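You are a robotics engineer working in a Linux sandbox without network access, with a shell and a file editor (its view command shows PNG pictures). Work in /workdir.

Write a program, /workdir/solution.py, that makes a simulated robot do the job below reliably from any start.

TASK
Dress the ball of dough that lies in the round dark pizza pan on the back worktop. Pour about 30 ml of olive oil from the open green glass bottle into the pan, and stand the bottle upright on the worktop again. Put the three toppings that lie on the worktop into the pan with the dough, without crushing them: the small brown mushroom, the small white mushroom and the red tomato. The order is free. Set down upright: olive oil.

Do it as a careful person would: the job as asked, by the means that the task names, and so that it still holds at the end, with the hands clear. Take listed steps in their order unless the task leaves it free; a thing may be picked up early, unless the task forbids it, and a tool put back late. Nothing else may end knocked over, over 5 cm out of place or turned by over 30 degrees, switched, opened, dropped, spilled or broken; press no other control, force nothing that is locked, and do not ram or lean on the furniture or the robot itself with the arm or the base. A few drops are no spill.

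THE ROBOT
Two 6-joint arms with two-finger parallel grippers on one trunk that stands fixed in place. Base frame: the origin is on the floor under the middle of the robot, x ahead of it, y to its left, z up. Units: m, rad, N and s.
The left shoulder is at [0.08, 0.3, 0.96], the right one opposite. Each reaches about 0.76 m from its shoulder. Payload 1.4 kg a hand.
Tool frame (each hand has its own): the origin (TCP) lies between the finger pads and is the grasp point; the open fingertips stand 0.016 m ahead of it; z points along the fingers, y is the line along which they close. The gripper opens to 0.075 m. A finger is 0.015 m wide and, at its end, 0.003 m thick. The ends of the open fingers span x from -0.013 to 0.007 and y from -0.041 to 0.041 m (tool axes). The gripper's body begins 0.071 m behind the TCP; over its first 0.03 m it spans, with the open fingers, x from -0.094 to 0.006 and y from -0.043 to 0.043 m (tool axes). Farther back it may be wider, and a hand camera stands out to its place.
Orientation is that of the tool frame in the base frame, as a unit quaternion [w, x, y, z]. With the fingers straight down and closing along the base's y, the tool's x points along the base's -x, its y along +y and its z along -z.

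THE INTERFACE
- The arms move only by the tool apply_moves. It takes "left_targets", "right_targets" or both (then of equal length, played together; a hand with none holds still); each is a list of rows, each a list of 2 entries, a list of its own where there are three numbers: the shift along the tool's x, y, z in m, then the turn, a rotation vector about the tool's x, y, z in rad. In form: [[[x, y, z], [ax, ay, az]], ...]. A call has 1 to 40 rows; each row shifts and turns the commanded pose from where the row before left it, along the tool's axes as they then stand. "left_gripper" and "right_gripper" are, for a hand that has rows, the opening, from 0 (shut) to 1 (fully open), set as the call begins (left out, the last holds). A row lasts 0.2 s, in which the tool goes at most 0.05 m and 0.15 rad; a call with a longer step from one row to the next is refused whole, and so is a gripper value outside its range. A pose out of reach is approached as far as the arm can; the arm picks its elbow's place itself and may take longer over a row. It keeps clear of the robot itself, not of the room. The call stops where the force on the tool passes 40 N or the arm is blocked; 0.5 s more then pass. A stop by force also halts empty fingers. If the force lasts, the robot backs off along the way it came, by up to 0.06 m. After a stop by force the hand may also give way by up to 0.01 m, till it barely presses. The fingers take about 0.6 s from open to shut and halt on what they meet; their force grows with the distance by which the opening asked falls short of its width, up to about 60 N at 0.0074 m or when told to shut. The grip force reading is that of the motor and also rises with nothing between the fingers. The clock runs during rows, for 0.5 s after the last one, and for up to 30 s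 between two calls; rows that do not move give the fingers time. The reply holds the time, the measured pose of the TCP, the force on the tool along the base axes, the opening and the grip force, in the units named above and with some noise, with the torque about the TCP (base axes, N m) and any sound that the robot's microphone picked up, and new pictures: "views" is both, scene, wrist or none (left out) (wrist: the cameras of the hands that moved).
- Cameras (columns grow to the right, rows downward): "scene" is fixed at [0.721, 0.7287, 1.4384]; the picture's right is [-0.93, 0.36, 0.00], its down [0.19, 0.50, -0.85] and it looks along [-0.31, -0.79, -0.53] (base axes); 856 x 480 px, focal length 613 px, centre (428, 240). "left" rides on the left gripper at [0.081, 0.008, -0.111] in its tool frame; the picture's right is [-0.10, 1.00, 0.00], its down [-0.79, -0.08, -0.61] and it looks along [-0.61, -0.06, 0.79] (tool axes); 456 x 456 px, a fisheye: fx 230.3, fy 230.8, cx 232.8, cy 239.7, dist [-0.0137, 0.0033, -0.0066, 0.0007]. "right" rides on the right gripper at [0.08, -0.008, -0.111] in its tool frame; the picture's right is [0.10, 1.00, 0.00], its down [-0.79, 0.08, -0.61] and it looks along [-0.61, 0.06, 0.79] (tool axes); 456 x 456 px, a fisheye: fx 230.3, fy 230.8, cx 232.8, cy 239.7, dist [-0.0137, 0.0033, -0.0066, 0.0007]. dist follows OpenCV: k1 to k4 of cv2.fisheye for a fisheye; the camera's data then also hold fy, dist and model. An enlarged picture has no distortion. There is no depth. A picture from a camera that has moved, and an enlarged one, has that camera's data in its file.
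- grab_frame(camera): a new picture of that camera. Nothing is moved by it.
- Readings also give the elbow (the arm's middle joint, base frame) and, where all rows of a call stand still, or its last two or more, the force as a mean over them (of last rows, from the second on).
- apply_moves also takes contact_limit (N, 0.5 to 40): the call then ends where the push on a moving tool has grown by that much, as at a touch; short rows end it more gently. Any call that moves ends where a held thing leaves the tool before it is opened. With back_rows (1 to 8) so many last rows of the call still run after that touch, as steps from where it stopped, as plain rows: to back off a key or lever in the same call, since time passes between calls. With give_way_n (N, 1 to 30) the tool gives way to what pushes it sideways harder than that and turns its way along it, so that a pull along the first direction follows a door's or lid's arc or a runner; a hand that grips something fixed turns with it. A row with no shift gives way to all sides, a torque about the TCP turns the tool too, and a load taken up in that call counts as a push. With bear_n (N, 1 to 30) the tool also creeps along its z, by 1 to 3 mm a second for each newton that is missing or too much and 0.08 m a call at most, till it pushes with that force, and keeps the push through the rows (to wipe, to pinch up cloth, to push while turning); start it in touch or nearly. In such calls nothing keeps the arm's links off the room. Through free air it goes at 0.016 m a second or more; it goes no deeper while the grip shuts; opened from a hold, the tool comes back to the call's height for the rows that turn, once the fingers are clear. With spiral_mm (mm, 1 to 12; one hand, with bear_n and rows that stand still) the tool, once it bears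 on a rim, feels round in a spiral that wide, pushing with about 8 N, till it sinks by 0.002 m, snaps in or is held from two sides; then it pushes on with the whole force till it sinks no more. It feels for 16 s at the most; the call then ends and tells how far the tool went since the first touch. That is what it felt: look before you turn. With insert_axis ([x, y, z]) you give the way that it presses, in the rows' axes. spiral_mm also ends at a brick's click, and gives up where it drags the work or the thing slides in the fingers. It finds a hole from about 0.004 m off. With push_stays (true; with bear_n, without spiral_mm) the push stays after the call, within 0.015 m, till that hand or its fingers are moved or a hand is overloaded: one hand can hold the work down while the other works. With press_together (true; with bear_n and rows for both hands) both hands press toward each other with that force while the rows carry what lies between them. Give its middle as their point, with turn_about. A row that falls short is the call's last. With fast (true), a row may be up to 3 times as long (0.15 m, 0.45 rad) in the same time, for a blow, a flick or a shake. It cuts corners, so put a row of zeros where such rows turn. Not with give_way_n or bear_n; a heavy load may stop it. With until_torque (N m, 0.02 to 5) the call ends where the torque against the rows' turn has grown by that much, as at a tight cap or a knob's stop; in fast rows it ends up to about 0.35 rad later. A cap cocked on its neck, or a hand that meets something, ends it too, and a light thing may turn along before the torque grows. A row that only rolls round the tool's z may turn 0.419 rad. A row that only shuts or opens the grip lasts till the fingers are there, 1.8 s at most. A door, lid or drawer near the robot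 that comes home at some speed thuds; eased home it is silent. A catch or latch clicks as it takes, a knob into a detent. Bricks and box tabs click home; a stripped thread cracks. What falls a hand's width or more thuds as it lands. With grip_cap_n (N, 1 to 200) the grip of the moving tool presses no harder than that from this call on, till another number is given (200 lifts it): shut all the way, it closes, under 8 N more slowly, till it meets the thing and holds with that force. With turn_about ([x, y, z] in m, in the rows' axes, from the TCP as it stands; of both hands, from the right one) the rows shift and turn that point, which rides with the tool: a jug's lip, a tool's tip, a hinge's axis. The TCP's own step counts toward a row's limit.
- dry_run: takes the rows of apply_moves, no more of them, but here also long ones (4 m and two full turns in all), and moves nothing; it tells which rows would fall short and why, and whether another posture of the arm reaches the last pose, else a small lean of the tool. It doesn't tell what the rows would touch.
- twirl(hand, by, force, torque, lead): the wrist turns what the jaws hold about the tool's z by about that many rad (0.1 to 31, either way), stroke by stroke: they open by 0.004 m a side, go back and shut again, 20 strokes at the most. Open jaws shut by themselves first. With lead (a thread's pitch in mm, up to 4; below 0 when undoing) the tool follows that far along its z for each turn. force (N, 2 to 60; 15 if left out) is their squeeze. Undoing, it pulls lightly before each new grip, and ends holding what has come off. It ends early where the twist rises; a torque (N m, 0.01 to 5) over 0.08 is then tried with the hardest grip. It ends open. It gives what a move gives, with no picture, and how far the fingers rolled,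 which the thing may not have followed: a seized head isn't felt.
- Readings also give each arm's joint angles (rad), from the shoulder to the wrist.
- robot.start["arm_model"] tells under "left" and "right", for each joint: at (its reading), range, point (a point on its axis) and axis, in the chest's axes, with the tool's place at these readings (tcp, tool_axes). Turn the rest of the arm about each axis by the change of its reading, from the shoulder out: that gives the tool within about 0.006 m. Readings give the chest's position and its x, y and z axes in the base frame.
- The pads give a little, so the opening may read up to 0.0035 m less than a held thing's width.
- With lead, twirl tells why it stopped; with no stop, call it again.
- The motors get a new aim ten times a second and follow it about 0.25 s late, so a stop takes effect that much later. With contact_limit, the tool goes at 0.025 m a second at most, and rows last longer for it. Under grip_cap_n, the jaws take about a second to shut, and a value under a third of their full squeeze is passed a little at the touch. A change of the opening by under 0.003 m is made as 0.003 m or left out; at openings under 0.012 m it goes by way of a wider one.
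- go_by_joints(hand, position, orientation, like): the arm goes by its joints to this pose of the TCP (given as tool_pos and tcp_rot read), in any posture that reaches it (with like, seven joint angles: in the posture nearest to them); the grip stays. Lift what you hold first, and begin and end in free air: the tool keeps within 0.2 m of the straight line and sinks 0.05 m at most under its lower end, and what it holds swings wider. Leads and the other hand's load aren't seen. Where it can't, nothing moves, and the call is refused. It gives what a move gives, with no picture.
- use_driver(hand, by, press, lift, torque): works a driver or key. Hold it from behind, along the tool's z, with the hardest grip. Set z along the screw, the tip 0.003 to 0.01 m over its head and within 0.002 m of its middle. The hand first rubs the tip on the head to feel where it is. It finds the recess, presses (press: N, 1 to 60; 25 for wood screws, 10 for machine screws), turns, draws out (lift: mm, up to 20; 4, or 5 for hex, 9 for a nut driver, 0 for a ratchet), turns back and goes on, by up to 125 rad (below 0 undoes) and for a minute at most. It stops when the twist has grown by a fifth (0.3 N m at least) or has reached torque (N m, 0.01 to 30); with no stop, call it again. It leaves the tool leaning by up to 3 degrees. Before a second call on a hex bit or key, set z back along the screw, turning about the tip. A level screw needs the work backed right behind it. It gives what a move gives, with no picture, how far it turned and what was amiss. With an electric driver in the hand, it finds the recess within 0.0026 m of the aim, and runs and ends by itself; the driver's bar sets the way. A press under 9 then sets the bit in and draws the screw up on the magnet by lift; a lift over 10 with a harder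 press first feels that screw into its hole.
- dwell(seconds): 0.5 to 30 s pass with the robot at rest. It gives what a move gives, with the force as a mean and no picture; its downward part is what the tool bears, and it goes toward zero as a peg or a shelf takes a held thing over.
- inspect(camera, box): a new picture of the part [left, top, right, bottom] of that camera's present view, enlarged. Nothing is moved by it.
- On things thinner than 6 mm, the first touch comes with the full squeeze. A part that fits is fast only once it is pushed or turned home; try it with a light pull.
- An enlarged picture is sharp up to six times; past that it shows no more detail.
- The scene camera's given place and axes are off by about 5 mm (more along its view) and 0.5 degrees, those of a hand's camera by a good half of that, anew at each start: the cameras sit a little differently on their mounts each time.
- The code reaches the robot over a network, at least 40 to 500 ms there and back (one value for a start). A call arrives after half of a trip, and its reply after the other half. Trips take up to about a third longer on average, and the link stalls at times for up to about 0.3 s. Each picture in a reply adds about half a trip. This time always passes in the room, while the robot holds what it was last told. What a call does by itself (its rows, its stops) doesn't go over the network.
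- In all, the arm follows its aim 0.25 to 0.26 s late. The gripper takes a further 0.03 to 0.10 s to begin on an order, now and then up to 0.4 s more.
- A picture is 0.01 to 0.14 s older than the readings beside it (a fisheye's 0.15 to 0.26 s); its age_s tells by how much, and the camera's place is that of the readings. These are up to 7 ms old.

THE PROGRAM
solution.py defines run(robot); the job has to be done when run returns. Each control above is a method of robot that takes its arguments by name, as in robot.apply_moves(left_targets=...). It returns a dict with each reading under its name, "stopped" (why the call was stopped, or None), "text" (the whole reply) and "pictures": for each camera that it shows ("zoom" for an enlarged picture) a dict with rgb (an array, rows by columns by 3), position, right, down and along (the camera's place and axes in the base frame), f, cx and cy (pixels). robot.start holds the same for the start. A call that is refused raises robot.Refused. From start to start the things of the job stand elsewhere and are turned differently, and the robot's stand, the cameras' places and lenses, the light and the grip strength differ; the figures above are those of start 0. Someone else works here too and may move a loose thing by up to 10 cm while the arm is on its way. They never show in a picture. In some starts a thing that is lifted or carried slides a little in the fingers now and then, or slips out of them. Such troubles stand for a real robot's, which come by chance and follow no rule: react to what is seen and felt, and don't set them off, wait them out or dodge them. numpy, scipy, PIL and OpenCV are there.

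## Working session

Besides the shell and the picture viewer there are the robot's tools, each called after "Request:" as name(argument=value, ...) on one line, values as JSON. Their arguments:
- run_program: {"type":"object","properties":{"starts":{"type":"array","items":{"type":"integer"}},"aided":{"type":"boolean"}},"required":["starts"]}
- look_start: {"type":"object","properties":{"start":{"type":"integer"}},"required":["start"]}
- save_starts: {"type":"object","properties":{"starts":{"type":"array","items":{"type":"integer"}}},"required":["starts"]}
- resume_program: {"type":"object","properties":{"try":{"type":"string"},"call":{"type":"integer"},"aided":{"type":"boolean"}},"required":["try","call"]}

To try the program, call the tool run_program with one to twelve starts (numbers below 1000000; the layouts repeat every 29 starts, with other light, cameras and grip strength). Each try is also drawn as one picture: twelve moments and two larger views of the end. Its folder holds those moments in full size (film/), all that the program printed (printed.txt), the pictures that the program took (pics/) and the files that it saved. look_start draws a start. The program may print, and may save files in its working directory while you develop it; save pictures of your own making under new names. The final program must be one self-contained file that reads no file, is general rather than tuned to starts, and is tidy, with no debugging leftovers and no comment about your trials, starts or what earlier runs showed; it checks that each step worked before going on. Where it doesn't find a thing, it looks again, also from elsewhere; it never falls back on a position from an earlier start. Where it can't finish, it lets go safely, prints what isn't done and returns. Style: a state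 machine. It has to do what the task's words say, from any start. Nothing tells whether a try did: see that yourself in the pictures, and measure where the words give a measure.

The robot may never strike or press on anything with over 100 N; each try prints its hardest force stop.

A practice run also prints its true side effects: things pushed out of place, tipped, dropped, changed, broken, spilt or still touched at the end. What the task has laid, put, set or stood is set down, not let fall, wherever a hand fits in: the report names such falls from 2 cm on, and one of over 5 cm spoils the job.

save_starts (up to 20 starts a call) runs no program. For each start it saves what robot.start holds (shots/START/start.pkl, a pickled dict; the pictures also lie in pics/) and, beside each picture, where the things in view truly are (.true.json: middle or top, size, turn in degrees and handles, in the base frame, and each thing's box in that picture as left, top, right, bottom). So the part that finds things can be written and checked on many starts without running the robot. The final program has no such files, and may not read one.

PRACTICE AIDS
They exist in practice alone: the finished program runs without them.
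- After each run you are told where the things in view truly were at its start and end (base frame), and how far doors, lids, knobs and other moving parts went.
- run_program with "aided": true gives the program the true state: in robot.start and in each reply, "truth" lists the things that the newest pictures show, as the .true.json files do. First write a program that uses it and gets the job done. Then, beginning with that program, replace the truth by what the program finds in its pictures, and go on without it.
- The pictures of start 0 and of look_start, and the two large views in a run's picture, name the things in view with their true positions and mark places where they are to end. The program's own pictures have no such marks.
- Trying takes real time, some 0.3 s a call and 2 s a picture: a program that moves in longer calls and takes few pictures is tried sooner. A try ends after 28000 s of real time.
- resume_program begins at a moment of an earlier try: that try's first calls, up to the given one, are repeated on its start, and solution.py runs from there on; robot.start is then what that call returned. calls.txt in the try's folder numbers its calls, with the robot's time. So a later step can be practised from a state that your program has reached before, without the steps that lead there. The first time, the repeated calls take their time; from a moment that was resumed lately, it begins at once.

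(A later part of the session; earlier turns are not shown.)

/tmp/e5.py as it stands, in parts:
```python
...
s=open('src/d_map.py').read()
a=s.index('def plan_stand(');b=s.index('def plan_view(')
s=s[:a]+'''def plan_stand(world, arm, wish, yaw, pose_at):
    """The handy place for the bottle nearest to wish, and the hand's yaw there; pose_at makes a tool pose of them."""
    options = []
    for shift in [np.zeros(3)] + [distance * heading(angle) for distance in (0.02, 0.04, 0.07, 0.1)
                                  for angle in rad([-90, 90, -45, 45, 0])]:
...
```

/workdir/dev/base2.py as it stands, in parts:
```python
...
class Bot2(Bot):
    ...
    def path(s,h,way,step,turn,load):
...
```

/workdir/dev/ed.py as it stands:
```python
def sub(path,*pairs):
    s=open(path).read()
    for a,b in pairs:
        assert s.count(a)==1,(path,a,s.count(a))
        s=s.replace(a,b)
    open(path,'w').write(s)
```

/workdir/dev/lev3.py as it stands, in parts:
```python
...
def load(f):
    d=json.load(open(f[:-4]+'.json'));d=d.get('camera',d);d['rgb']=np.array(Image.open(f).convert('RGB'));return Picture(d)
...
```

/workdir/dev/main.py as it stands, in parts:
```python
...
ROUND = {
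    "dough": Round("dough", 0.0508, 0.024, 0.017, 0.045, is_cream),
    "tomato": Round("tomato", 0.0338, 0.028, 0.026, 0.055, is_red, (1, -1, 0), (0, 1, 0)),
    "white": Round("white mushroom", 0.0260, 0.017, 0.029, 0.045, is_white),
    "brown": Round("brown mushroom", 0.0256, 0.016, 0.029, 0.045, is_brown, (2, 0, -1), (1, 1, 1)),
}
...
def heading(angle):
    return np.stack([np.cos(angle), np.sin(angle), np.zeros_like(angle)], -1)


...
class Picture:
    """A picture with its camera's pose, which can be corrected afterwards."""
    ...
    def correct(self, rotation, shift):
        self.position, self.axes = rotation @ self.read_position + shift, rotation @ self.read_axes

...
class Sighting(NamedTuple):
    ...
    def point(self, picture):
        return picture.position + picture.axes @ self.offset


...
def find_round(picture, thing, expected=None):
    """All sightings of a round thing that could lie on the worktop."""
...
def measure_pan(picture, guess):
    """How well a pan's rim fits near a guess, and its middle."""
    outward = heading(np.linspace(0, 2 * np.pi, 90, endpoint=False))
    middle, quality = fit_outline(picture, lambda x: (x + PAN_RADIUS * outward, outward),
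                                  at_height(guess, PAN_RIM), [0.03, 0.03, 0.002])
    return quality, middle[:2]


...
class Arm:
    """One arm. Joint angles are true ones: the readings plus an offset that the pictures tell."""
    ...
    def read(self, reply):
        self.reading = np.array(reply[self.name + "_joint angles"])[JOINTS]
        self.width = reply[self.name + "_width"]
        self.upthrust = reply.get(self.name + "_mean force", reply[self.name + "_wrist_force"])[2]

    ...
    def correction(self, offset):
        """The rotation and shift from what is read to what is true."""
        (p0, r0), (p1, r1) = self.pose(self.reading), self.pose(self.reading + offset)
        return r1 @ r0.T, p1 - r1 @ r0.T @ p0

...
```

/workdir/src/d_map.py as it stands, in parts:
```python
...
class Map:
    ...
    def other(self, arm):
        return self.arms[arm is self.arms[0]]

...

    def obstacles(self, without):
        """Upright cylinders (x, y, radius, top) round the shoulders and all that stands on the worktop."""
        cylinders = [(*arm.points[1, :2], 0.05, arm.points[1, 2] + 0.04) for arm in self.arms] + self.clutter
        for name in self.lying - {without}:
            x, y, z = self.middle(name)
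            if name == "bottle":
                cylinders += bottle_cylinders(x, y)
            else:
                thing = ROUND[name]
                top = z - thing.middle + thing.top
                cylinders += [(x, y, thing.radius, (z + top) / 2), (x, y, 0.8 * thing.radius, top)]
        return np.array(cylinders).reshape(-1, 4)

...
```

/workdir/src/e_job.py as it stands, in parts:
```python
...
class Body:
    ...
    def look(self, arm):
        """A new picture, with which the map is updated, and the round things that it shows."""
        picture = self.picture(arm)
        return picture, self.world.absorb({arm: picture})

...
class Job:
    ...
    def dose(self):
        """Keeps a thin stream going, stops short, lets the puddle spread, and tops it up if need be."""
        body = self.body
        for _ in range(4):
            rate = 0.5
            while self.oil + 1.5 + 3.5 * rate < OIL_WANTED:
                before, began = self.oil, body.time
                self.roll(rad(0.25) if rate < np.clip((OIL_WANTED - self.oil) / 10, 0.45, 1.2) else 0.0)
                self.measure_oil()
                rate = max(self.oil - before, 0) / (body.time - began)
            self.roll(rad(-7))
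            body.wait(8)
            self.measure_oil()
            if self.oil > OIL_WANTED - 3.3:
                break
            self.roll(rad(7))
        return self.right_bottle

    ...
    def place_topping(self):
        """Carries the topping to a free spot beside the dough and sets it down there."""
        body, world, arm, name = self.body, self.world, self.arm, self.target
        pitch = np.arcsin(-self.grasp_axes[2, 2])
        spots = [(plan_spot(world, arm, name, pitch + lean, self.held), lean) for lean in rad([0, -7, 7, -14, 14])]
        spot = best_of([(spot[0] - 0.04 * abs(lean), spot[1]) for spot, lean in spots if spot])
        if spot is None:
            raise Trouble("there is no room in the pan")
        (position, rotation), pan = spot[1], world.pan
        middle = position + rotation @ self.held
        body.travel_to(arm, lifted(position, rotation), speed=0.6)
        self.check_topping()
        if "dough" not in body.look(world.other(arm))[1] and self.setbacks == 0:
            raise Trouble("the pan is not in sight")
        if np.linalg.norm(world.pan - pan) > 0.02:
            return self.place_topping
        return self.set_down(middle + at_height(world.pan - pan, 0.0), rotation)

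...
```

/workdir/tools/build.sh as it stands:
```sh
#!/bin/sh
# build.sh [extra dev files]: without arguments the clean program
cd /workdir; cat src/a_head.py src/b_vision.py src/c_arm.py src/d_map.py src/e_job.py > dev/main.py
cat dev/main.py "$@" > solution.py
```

View /workdir/view/a.png

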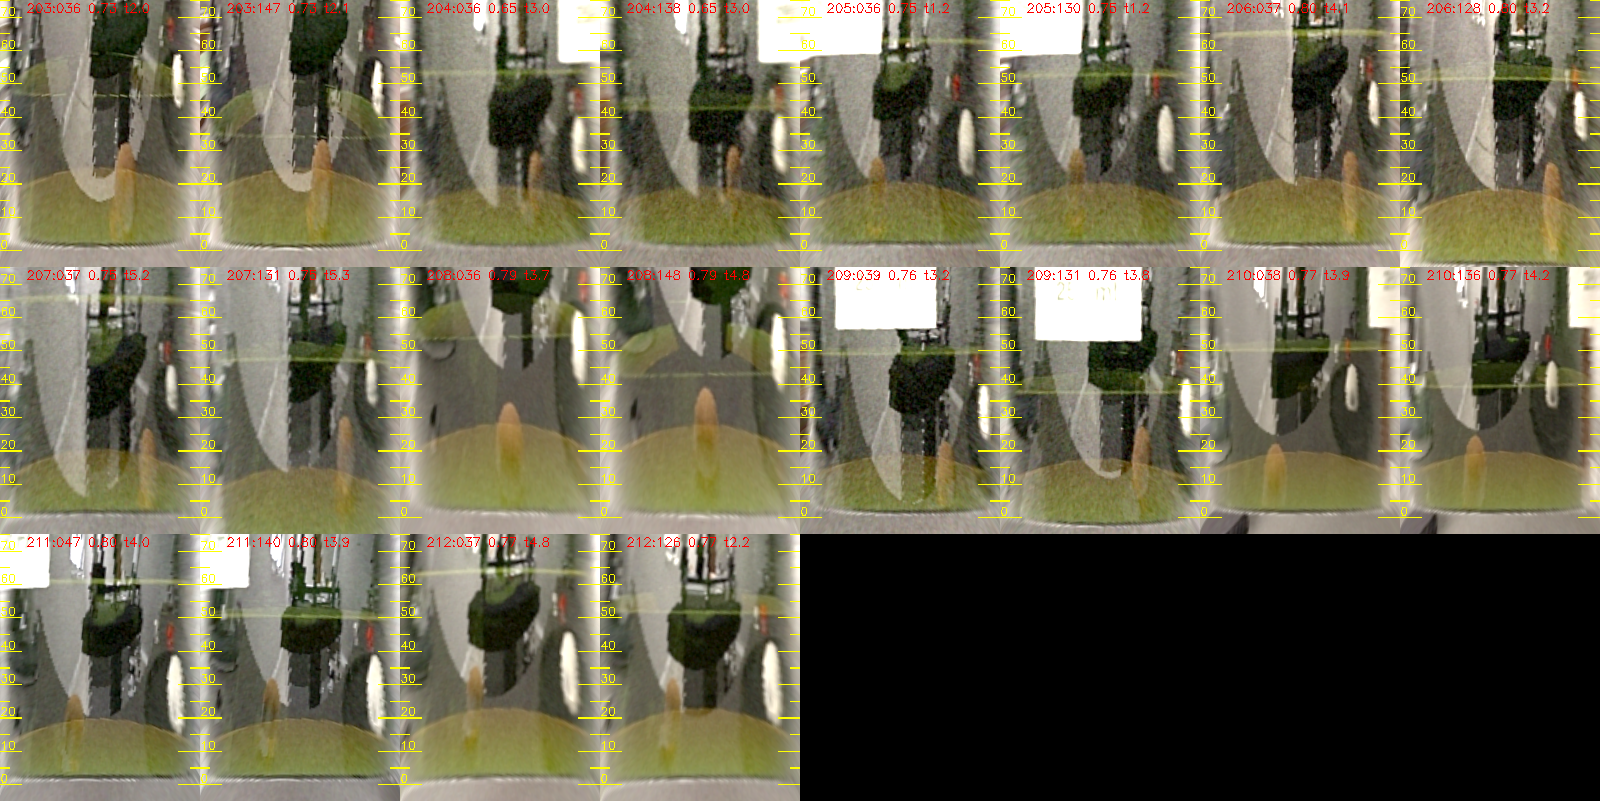

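View /workdir/view/b.png

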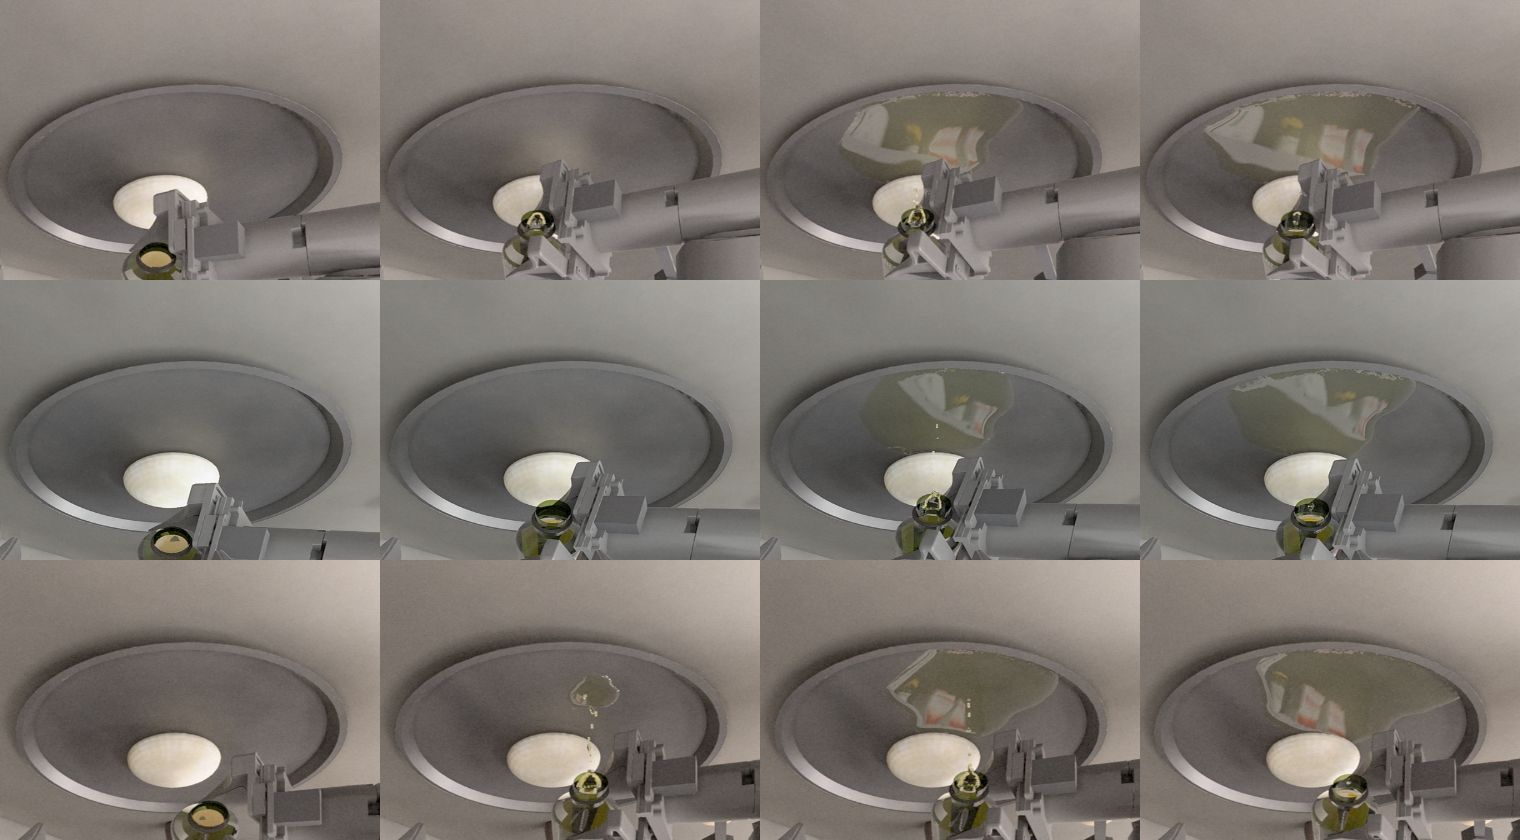

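```bash
cd /workdir && cat > /tmp/q.py <<'EOF'
import sys;sys.path.insert(0,'dev')
from lev3 import *
F=sorted(glob.glob('runs/031_start211/pics/*.png'));z=max(k for k,f in enumerate(F) if 'zoom' in f);ims=[]
for f in F[z+1:]:
    if 'scene' in f: continue
    p=load(f);S=find_round(p,ROUND['dough'],np.array([.67,0,.841]));home=p.position[2]>1.1
    if home:
        print(f[-13:],p.position,[(s.point(p),round(s.quality,2)) for s in S]);ims.append(cv2.imread(f)[60:320,20:440])
while len(ims)%3:ims.append(0*ims[0])
cv2.imwrite('view/a.png',np.vstack([np.hstack(ims[k:k+3]) for k in range(0,len(ims),3)]))
EOF
python /tmp/q.py | sed 's/np.float[0-9]*//g; s/array//g'
```

```text
/185_left.png [0.179 0.308 1.179] [(([0.666, 0.013, 0.855]), (1.0)), (([2.256, 0.012, 0.148]), (0.6)), (([0.668, 0.011, 0.853]), (1.0))]
/233_left.png [0.179 0.309 1.18 ] [(([ 0.965, -0.375,  0.564]), (0.69))]
/239_left.png [0.179 0.309 1.18 ] [(([ 0.96 , -0.369,  0.569]), (0.77)), (([0.665, 0.012, 0.855]), (1.0)), (([0.667, 0.011, 0.854]), (1.0))]
/245_left.png [0.179 0.309 1.18 ] [(([ 0.957, -0.365,  0.573]), (0.67))]
289_right.png [ 0.178 -0.311  1.18 ] [(([1.009, 0.176, 0.6  ]), (0.77)), (([ 0.68 , -0.014,  0.883]), (0.71))]
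/307_left.png [0.18  0.309 1.182] [(([ 0.954, -0.361,  0.575]), (0.81)), (([0.674, 0.009, 0.851]), (0.79)), (([ 1.529, -2.156,  0.89 ]), (0.73)), (([0.674, 0.009, 0.85 ]), (0.77))]
309_right.png [ 0.178 -0.312  1.18 ] [(([1.006, 0.175, 0.602]), (0.75)), (([ 0.681, -0.013,  0.882]), (0.69)), (([1.131, 1.228, 0.978]), (0.75))]
```

View /workdir/view/a.png

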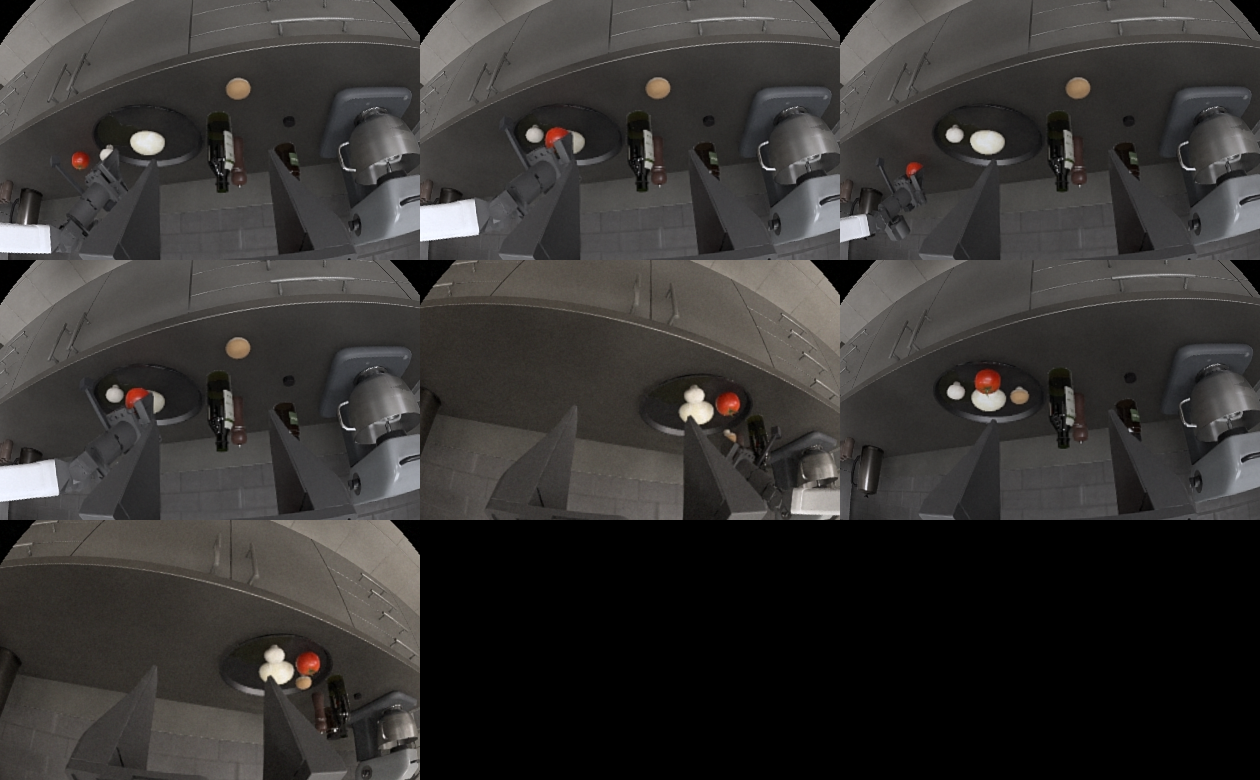

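```bash
cd /workdir && cat > /tmp/q.py <<'EOF'
import sys;sys.path.insert(0,'dev')
from main import *
import pickle,glob
rng=np.random.default_rng(0)
for run in sorted(glob.glob('runs/028_*')+glob.glob('runs/030_*')):
    L=pickle.load(open(run+'/log.pkl','rb'));arms=Arm('left',L[0][2]),Arm('right',L[0][2]);out=[]
    for i,(n,kw,r,note) in enumerate(L[1:-1],1):
        if 'left_joint angles' in r:
            for a in arms:a.read(r)
        if n=='grab_frame' and note['state']=='place_topping' and not note['arms'][kw['camera']][4] and any(v[4] for v in note['arms'].values()):
            a={'left':0,'right':1}[kw['camera']];p=Picture(r['pictures'][kw['camera']]);nn=L[i+1][3];p.correct(*arms[a].correction(nn['x'][6*a:6*a+6]))
            s=note['target'][0]
            for d in(0,.035,.06,.09):
                g=nn['pan']+d*heading(rng.uniform(0,6.3))[:2];q,m=measure_pan(p,g);s+=f' {q:.2f}/{1e3*np.linalg.norm(m-g):.0f}'
            out.append(s)
    print(run[5:],' | '.join(out))
EOF
tools/build.sh dev/hook.py; python /tmp/q.py
```

```text
028_start1 w 0.59/1 0.59/35 0.56/60 0.23/96 | w 0.57/3 0.56/37 0.57/59 0.21/52 | t 0.53/5 0.51/39 0.23/50 0.16/60 | b 0.55/1 0.55/35 0.54/60 0.17/36
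028_start13 w 0.59/4 0.58/38 0.60/61 0.56/93 | w 0.62/4 0.62/37 0.62/60 0.20/65 | t 0.43/9 0.41/28 0.18/78 0.17/32 | t 0.56/10 0.54/36 0.54/62 0.55/81 | b 0.51/21 0.52/19 0.49/48 0.32/39
028_start22 w 0.55/3 0.56/36 0.56/63 0.55/87 | w 0.53/3 0.53/32 0.53/61 0.53/86 | t 0.48/2 0.48/36 0.49/60 0.21/33 | b 0.57/5 0.54/36 0.48/45 0.20/34
030_start13 w 0.59/6 0.58/38 0.60/54 0.26/29 | t 0.61/7 0.62/40 0.61/56 0.24/58 | b 0.52/18 0.47/53 0.21/56 0.24/22
030_start20 w 0.55/8 0.58/39 0.58/57 0.19/90 | t 0.57/11 0.55/38 0.55/60 0.23/33 | b 0.49/4 0.48/38 0.48/57 0.34/79
030_start5 w 0.47/9 0.46/32 0.45/68 0.44/81 | t 0.45/10 0.44/29 0.44/57 0.24/24 | b 0.48/15 0.44/21 0.43/44 0.27/102
030_start9 w 0.51/12 0.51/41 0.50/65 0.24/72 | t 0.51/9 0.50/45 0.25/74 0.24/80 | b 0.48/15 0.48/44 0.47/61 0.13/46
```

```bash
cd /workdir && python - <<'EOF'
import sys;sys.path.insert(0,'dev')
from ed import sub
sub('src/d_map.py',
("""    def obstacles(self, without):""","""    def shows_pan(self, picture):
        \"\"\"Whether the picture shows the pan's rim where it is thought to be.\"\"\"
        quality, middle = measure_pan(picture, self.pan)
        return quality > 0.35 and np.linalg.norm(middle - self.pan) < 0.025

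    def obstacles(self, without):"""))
sub('src/e_job.py',
("""        if "dough" not in body.look(world.other(arm))[1] and self.setbacks == 0:
""","""        picture, seen = body.look(world.other(arm))
        if "dough" not in seen and self.setbacks == 0 and not world.shows_pan(picture):
"""),
("OIL_WANTED - 3.3","OIL_WANTED - 1.3"))
EOF
cat > dev/x9.py <<'EOF'
def DEV(rec,job):
    """prints the oil at each pause"""
    wait=job.body.wait;mo=job.measure_oil;flag=[]
    def wait2(s): wait(s);flag.extend([1]*(s>4))
    def mo2():
        v=mo()
        if flag: flag.clear();print('pause',round(job.oil,1))
        return v
    job.body.wait=wait2;job.measure_oil=mo2
EOF
tools/build.sh dev/hook.py dev/x9.py
```

```text
(no output)
```

Request:
run_program(starts=[209,211,208], aided=true)

```text
start 209: the program ran to its end; ended at 322 s after 261 calls; force stops 0; side effects: none; picture: runs/032_start209/film.png
truly, at the start (base frame, m): olive oil bottle middle [0.54, 0.258, 0.919], turned -109.0 degrees; pizza pan middle [0.62, -0.05, 0.831], turned -90.0 degrees; back counter worktop top [0.698, -0.355, 0.82], turned -90.0 degrees; mushroom middle [0.436, 0.178, 0.842], turned -92.0 degrees; mushroom middle [0.491, -0.285, 0.842], turned -94.0 degrees; tomato middle [0.599, -0.381, 0.846], turned -81.0 degrees; lid middle [0.65, 0.35, 0.828], turned -90.0 degrees; top left back counter drawer middle [0.638, 0.434, 0.709], slid to 0.0 (shut 0.0, open 0.455); dough ball middle [0.62, -0.05, 0.844]; pepper mill middle [0.723, 0.191, 0.871], turned -90.0 degrees; pepper mill head middle [0.723, 0.191, 0.943], turned to 0.0 degrees (shut 0.0, open 360.0); mixer bowl middle [0.63, 0.567, 0.936], turned -90.0 degrees; stand mixer beater middle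 [0.63, 0.585, 0.951], turned to 0.0 degrees (shut 0.0, open 180.0); second left back counter drawer middle [0.638, 0.434, 0.581], slid to 0.0 (shut 0.0, open 0.455); caper jar middle [0.807, 0.34, 0.886], turned -140.0 degrees; lid middle [0.807, 0.34, 0.949], turned -140.0 degrees
truly, at the end (base frame, m): olive oil bottle middle [0.542, 0.257, 0.919], turned -108.0 degrees; pizza pan middle [0.62, -0.05, 0.831], turned -90.0 degrees; back counter worktop top [0.698, -0.355, 0.82], turned -90.0 degrees; mushroom middle [0.596, 0.05, 0.846], turned -114.0 degrees; mushroom middle [0.531, -0.14, 0.844], turned -93.0 degrees; tomato middle [0.526, -0.043, 0.85], turned -49.0 degrees
truly, parts that move: top left back counter drawer slides from 0 (shut) to 455 (open) mm: 0 at the start, 0 to 0 on the way, 0 at the end; pepper mill head turns from 0 (shut) to 360 (open) degrees: 0 at the start, 0 to 0 on the way, 0 at the end; stand mixer beater turns from 0 (shut) to 180 (open) degrees: 0 at the start, 0 to 0 on the way, 0 at the end; second left back counter drawer slides from 0 (shut) to 455 (open) mm: 0 at the start, 0 to 0 on the way, 0 at the end; middle back counter cupboard door turns from 0 (shut) to 94 (open) degrees: 0 at the start, 0 to 0 on the way, 0 at the end; stand mixer head turns from 0 (shut) to 50 (open) degrees: -0 at the start, -0 to -0 on the way, -0 at the end; stand mixer speed dial turns from 0 (shut) to 120 (open) degrees: 0 at the start, 0 to 0 on the way, 0 at the end; left back counter cupboard door turns from 0 (shut) to 94 (open) degrees: 0 at the start, 0 to 0 on the way, 0 at the end
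pause 28.3
pause 29.2
Done, with about 29 ml of oil.

start 211: the program ran to its end; ended at 339 s after 266 calls; force stops 0; side effects: none; picture: runs/032_start211/film.png
truly, at the start (base frame, m): olive oil bottle middle [0.65, 0.222, 0.919], turned -150.0 degrees; pizza pan middle [0.67, 0.0, 0.831], turned -90.0 degrees; back counter worktop top [0.748, -0.305, 0.82], turned -90.0 degrees; mushroom middle [0.525, 0.286, 0.842], turned -83.0 degrees; mushroom middle [0.487, -0.275, 0.842], turned 132.0 degrees; tomato middle [0.67, -0.277, 0.846], turned -67.0 degrees; lid middle [0.7, 0.4, 0.828], turned -90.0 degrees; pepper mill middle [0.773, 0.241, 0.871], turned -90.0 degrees; pepper mill head middle [0.773, 0.241, 0.943], turned to 0.0 degrees (shut 0.0, open 360.0); top left back counter drawer middle [0.688, 0.484, 0.709], slid to 0.0 (shut 0.0, open 0.455); dough ball middle [0.67, 0.0, 0.844]; mixer bowl middle [0.68, 0.617, 0.936], turned -90.0 degrees; middle back counter cupboard door middle [0.497, -0.403, 0.47], turned to 0.0 degrees (shut 0.0, open 94.0); stand mixer beater middle [0.68, 0.635, 0.951], turned to 0.0 degrees (shut 0.0, open 180.0)
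truly, at the end (base frame, m): olive oil bottle middle [0.649, 0.221, 0.919], turned -152.0 degrees; pizza pan middle [0.67, 0.0, 0.831], turned -90.0 degrees; back counter worktop top [0.748, -0.305, 0.82], turned -90.0 degrees; mushroom middle [0.67, 0.098, 0.846], turned -99.0 degrees; mushroom middle [0.586, -0.054, 0.846], turned 154.0 degrees; tomato middle [0.585, 0.044, 0.85], turned -54.0 degrees
truly, parts that move: pepper mill head turns from 0 (shut) to 360 (open) degrees: 0 at the start, 0 to 0 on the way, 0 at the end; top left back counter drawer slides from 0 (shut) to 455 (open) mm: 0 at the start, 0 to 0 on the way, 0 at the end; middle back counter cupboard door turns from 0 (shut) to 94 (open) degrees: 0 at the start, 0 to 0 on the way, 0 at the end; stand mixer beater turns from 0 (shut) to 180 (open) degrees: 0 at the start, 0 to 0 on the way, 0 at the end; stand mixer speed dial turns from 0 (shut) to 120 (open) degrees: 0 at the start, 0 to 0 on the way, 0 at the end; stand mixer head turns from 0 (shut) to 50 (open) degrees: -0 at the start, -0 to -0 on the way, -0 at the end; left back counter cupboard door turns from 0 (shut) to 94 (open) degrees: 0 at the start, 0 to 0 on the way, 0 at the end; second left back counter drawer slides from 0 (shut) to 455 (open) mm: 0 at the start, 0 to 0 on the way, 0 at the end
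pause 30.6
Done, with about 31 ml of oil.

start 208: the program ran to its end; ended at 319 s after 266 calls; force stops 0; side effects: none; picture: runs/032_start208/film.png
truly, at the start (base frame, m): olive oil bottle middle [0.633, 0.208, 0.919], turned 162.0 degrees; pizza pan middle [0.62, -0.05, 0.831], turned -90.0 degrees; back counter worktop top [0.698, -0.355, 0.82], turned -90.0 degrees; mushroom middle [0.522, 0.222, 0.842], turned -60.0 degrees; mushroom middle [0.46, -0.322, 0.842], turned 64.0 degrees; tomato middle [0.741, -0.292, 0.846], turned 11.0 degrees; lid middle [0.65, 0.35, 0.828], turned -90.0 degrees; top left back counter drawer middle [0.638, 0.434, 0.709], slid to 0.0 (shut 0.0, open 0.455); dough ball middle [0.62, -0.05, 0.844]; pepper mill middle [0.723, 0.191, 0.871], turned -90.0 degrees; pepper mill head middle [0.723, 0.191, 0.943], turned to 0.0 degrees (shut 0.0, open 360.0); mixer bowl middle [0.63, 0.567, 0.936], turned -90.0 degrees; stand mixer beater middle [0.63, 0.585, 0.951], turned to 0.0 degrees (shut 0.0, open 180.0); caper jar middle [0.807, 0.34, 0.886], turned -140.0 degrees; second left back counter drawer middle [0.638, 0.434, 0.581], slid to 0.0 (shut 0.0, open 0.455); lid middle [0.807, 0.34, 0.949], turned -140.0 degrees
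truly, at the end (base frame, m): olive oil bottle middle [0.632, 0.205, 0.919], turned 161.0 degrees; pizza pan middle [0.62, -0.05, 0.831], turned -90.0 degrees; back counter worktop top [0.698, -0.355, 0.82], turned -90.0 degrees; mushroom middle [0.595, 0.04, 0.846], turned -97.0 degrees; mushroom middle [0.548, -0.124, 0.846], turned 86.0 degrees; tomato middle [0.535, -0.023, 0.85], turned 23.0 degrees
truly, parts that move: top left back counter drawer slides from 0 (shut) to 455 (open) mm: 0 at the start, 0 to 0 on the way, 0 at the end; pepper mill head turns from 0 (shut) to 360 (open) degrees: 0 at the start, 0 to 0 on the way, 0 at the end; stand mixer beater turns from 0 (shut) to 180 (open) degrees: 0 at the start, 0 to 0 on the way, 0 at the end; second left back counter drawer slides from 0 (shut) to 455 (open) mm: 0 at the start, 0 to 0 on the way, 0 at the end; middle back counter cupboard door turns from 0 (shut) to 94 (open) degrees: 0 at the start, 0 to 0 on the way, 0 at the end; stand mixer speed dial turns from 0 (shut) to 120 (open) degrees: 0 at the start, 0 to 0 on the way, 0 at the end; stand mixer head turns from 0 (shut) to 50 (open) degrees: -0 at the start, -0 to -0 on the way, -0 at the end; left back counter cupboard door turns from 0 (shut) to 94 (open) degrees: 0 at the start, 0 to 0 on the way, 0 at the end
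pause 28.6
pause 29.5
Done, with about 29 ml of oil.
```

```bash
cd /workdir && tools/build.sh && cp solution.py /tmp/sol_v2.py && awk 'length>120' solution.py
```

```text
(no output)
```

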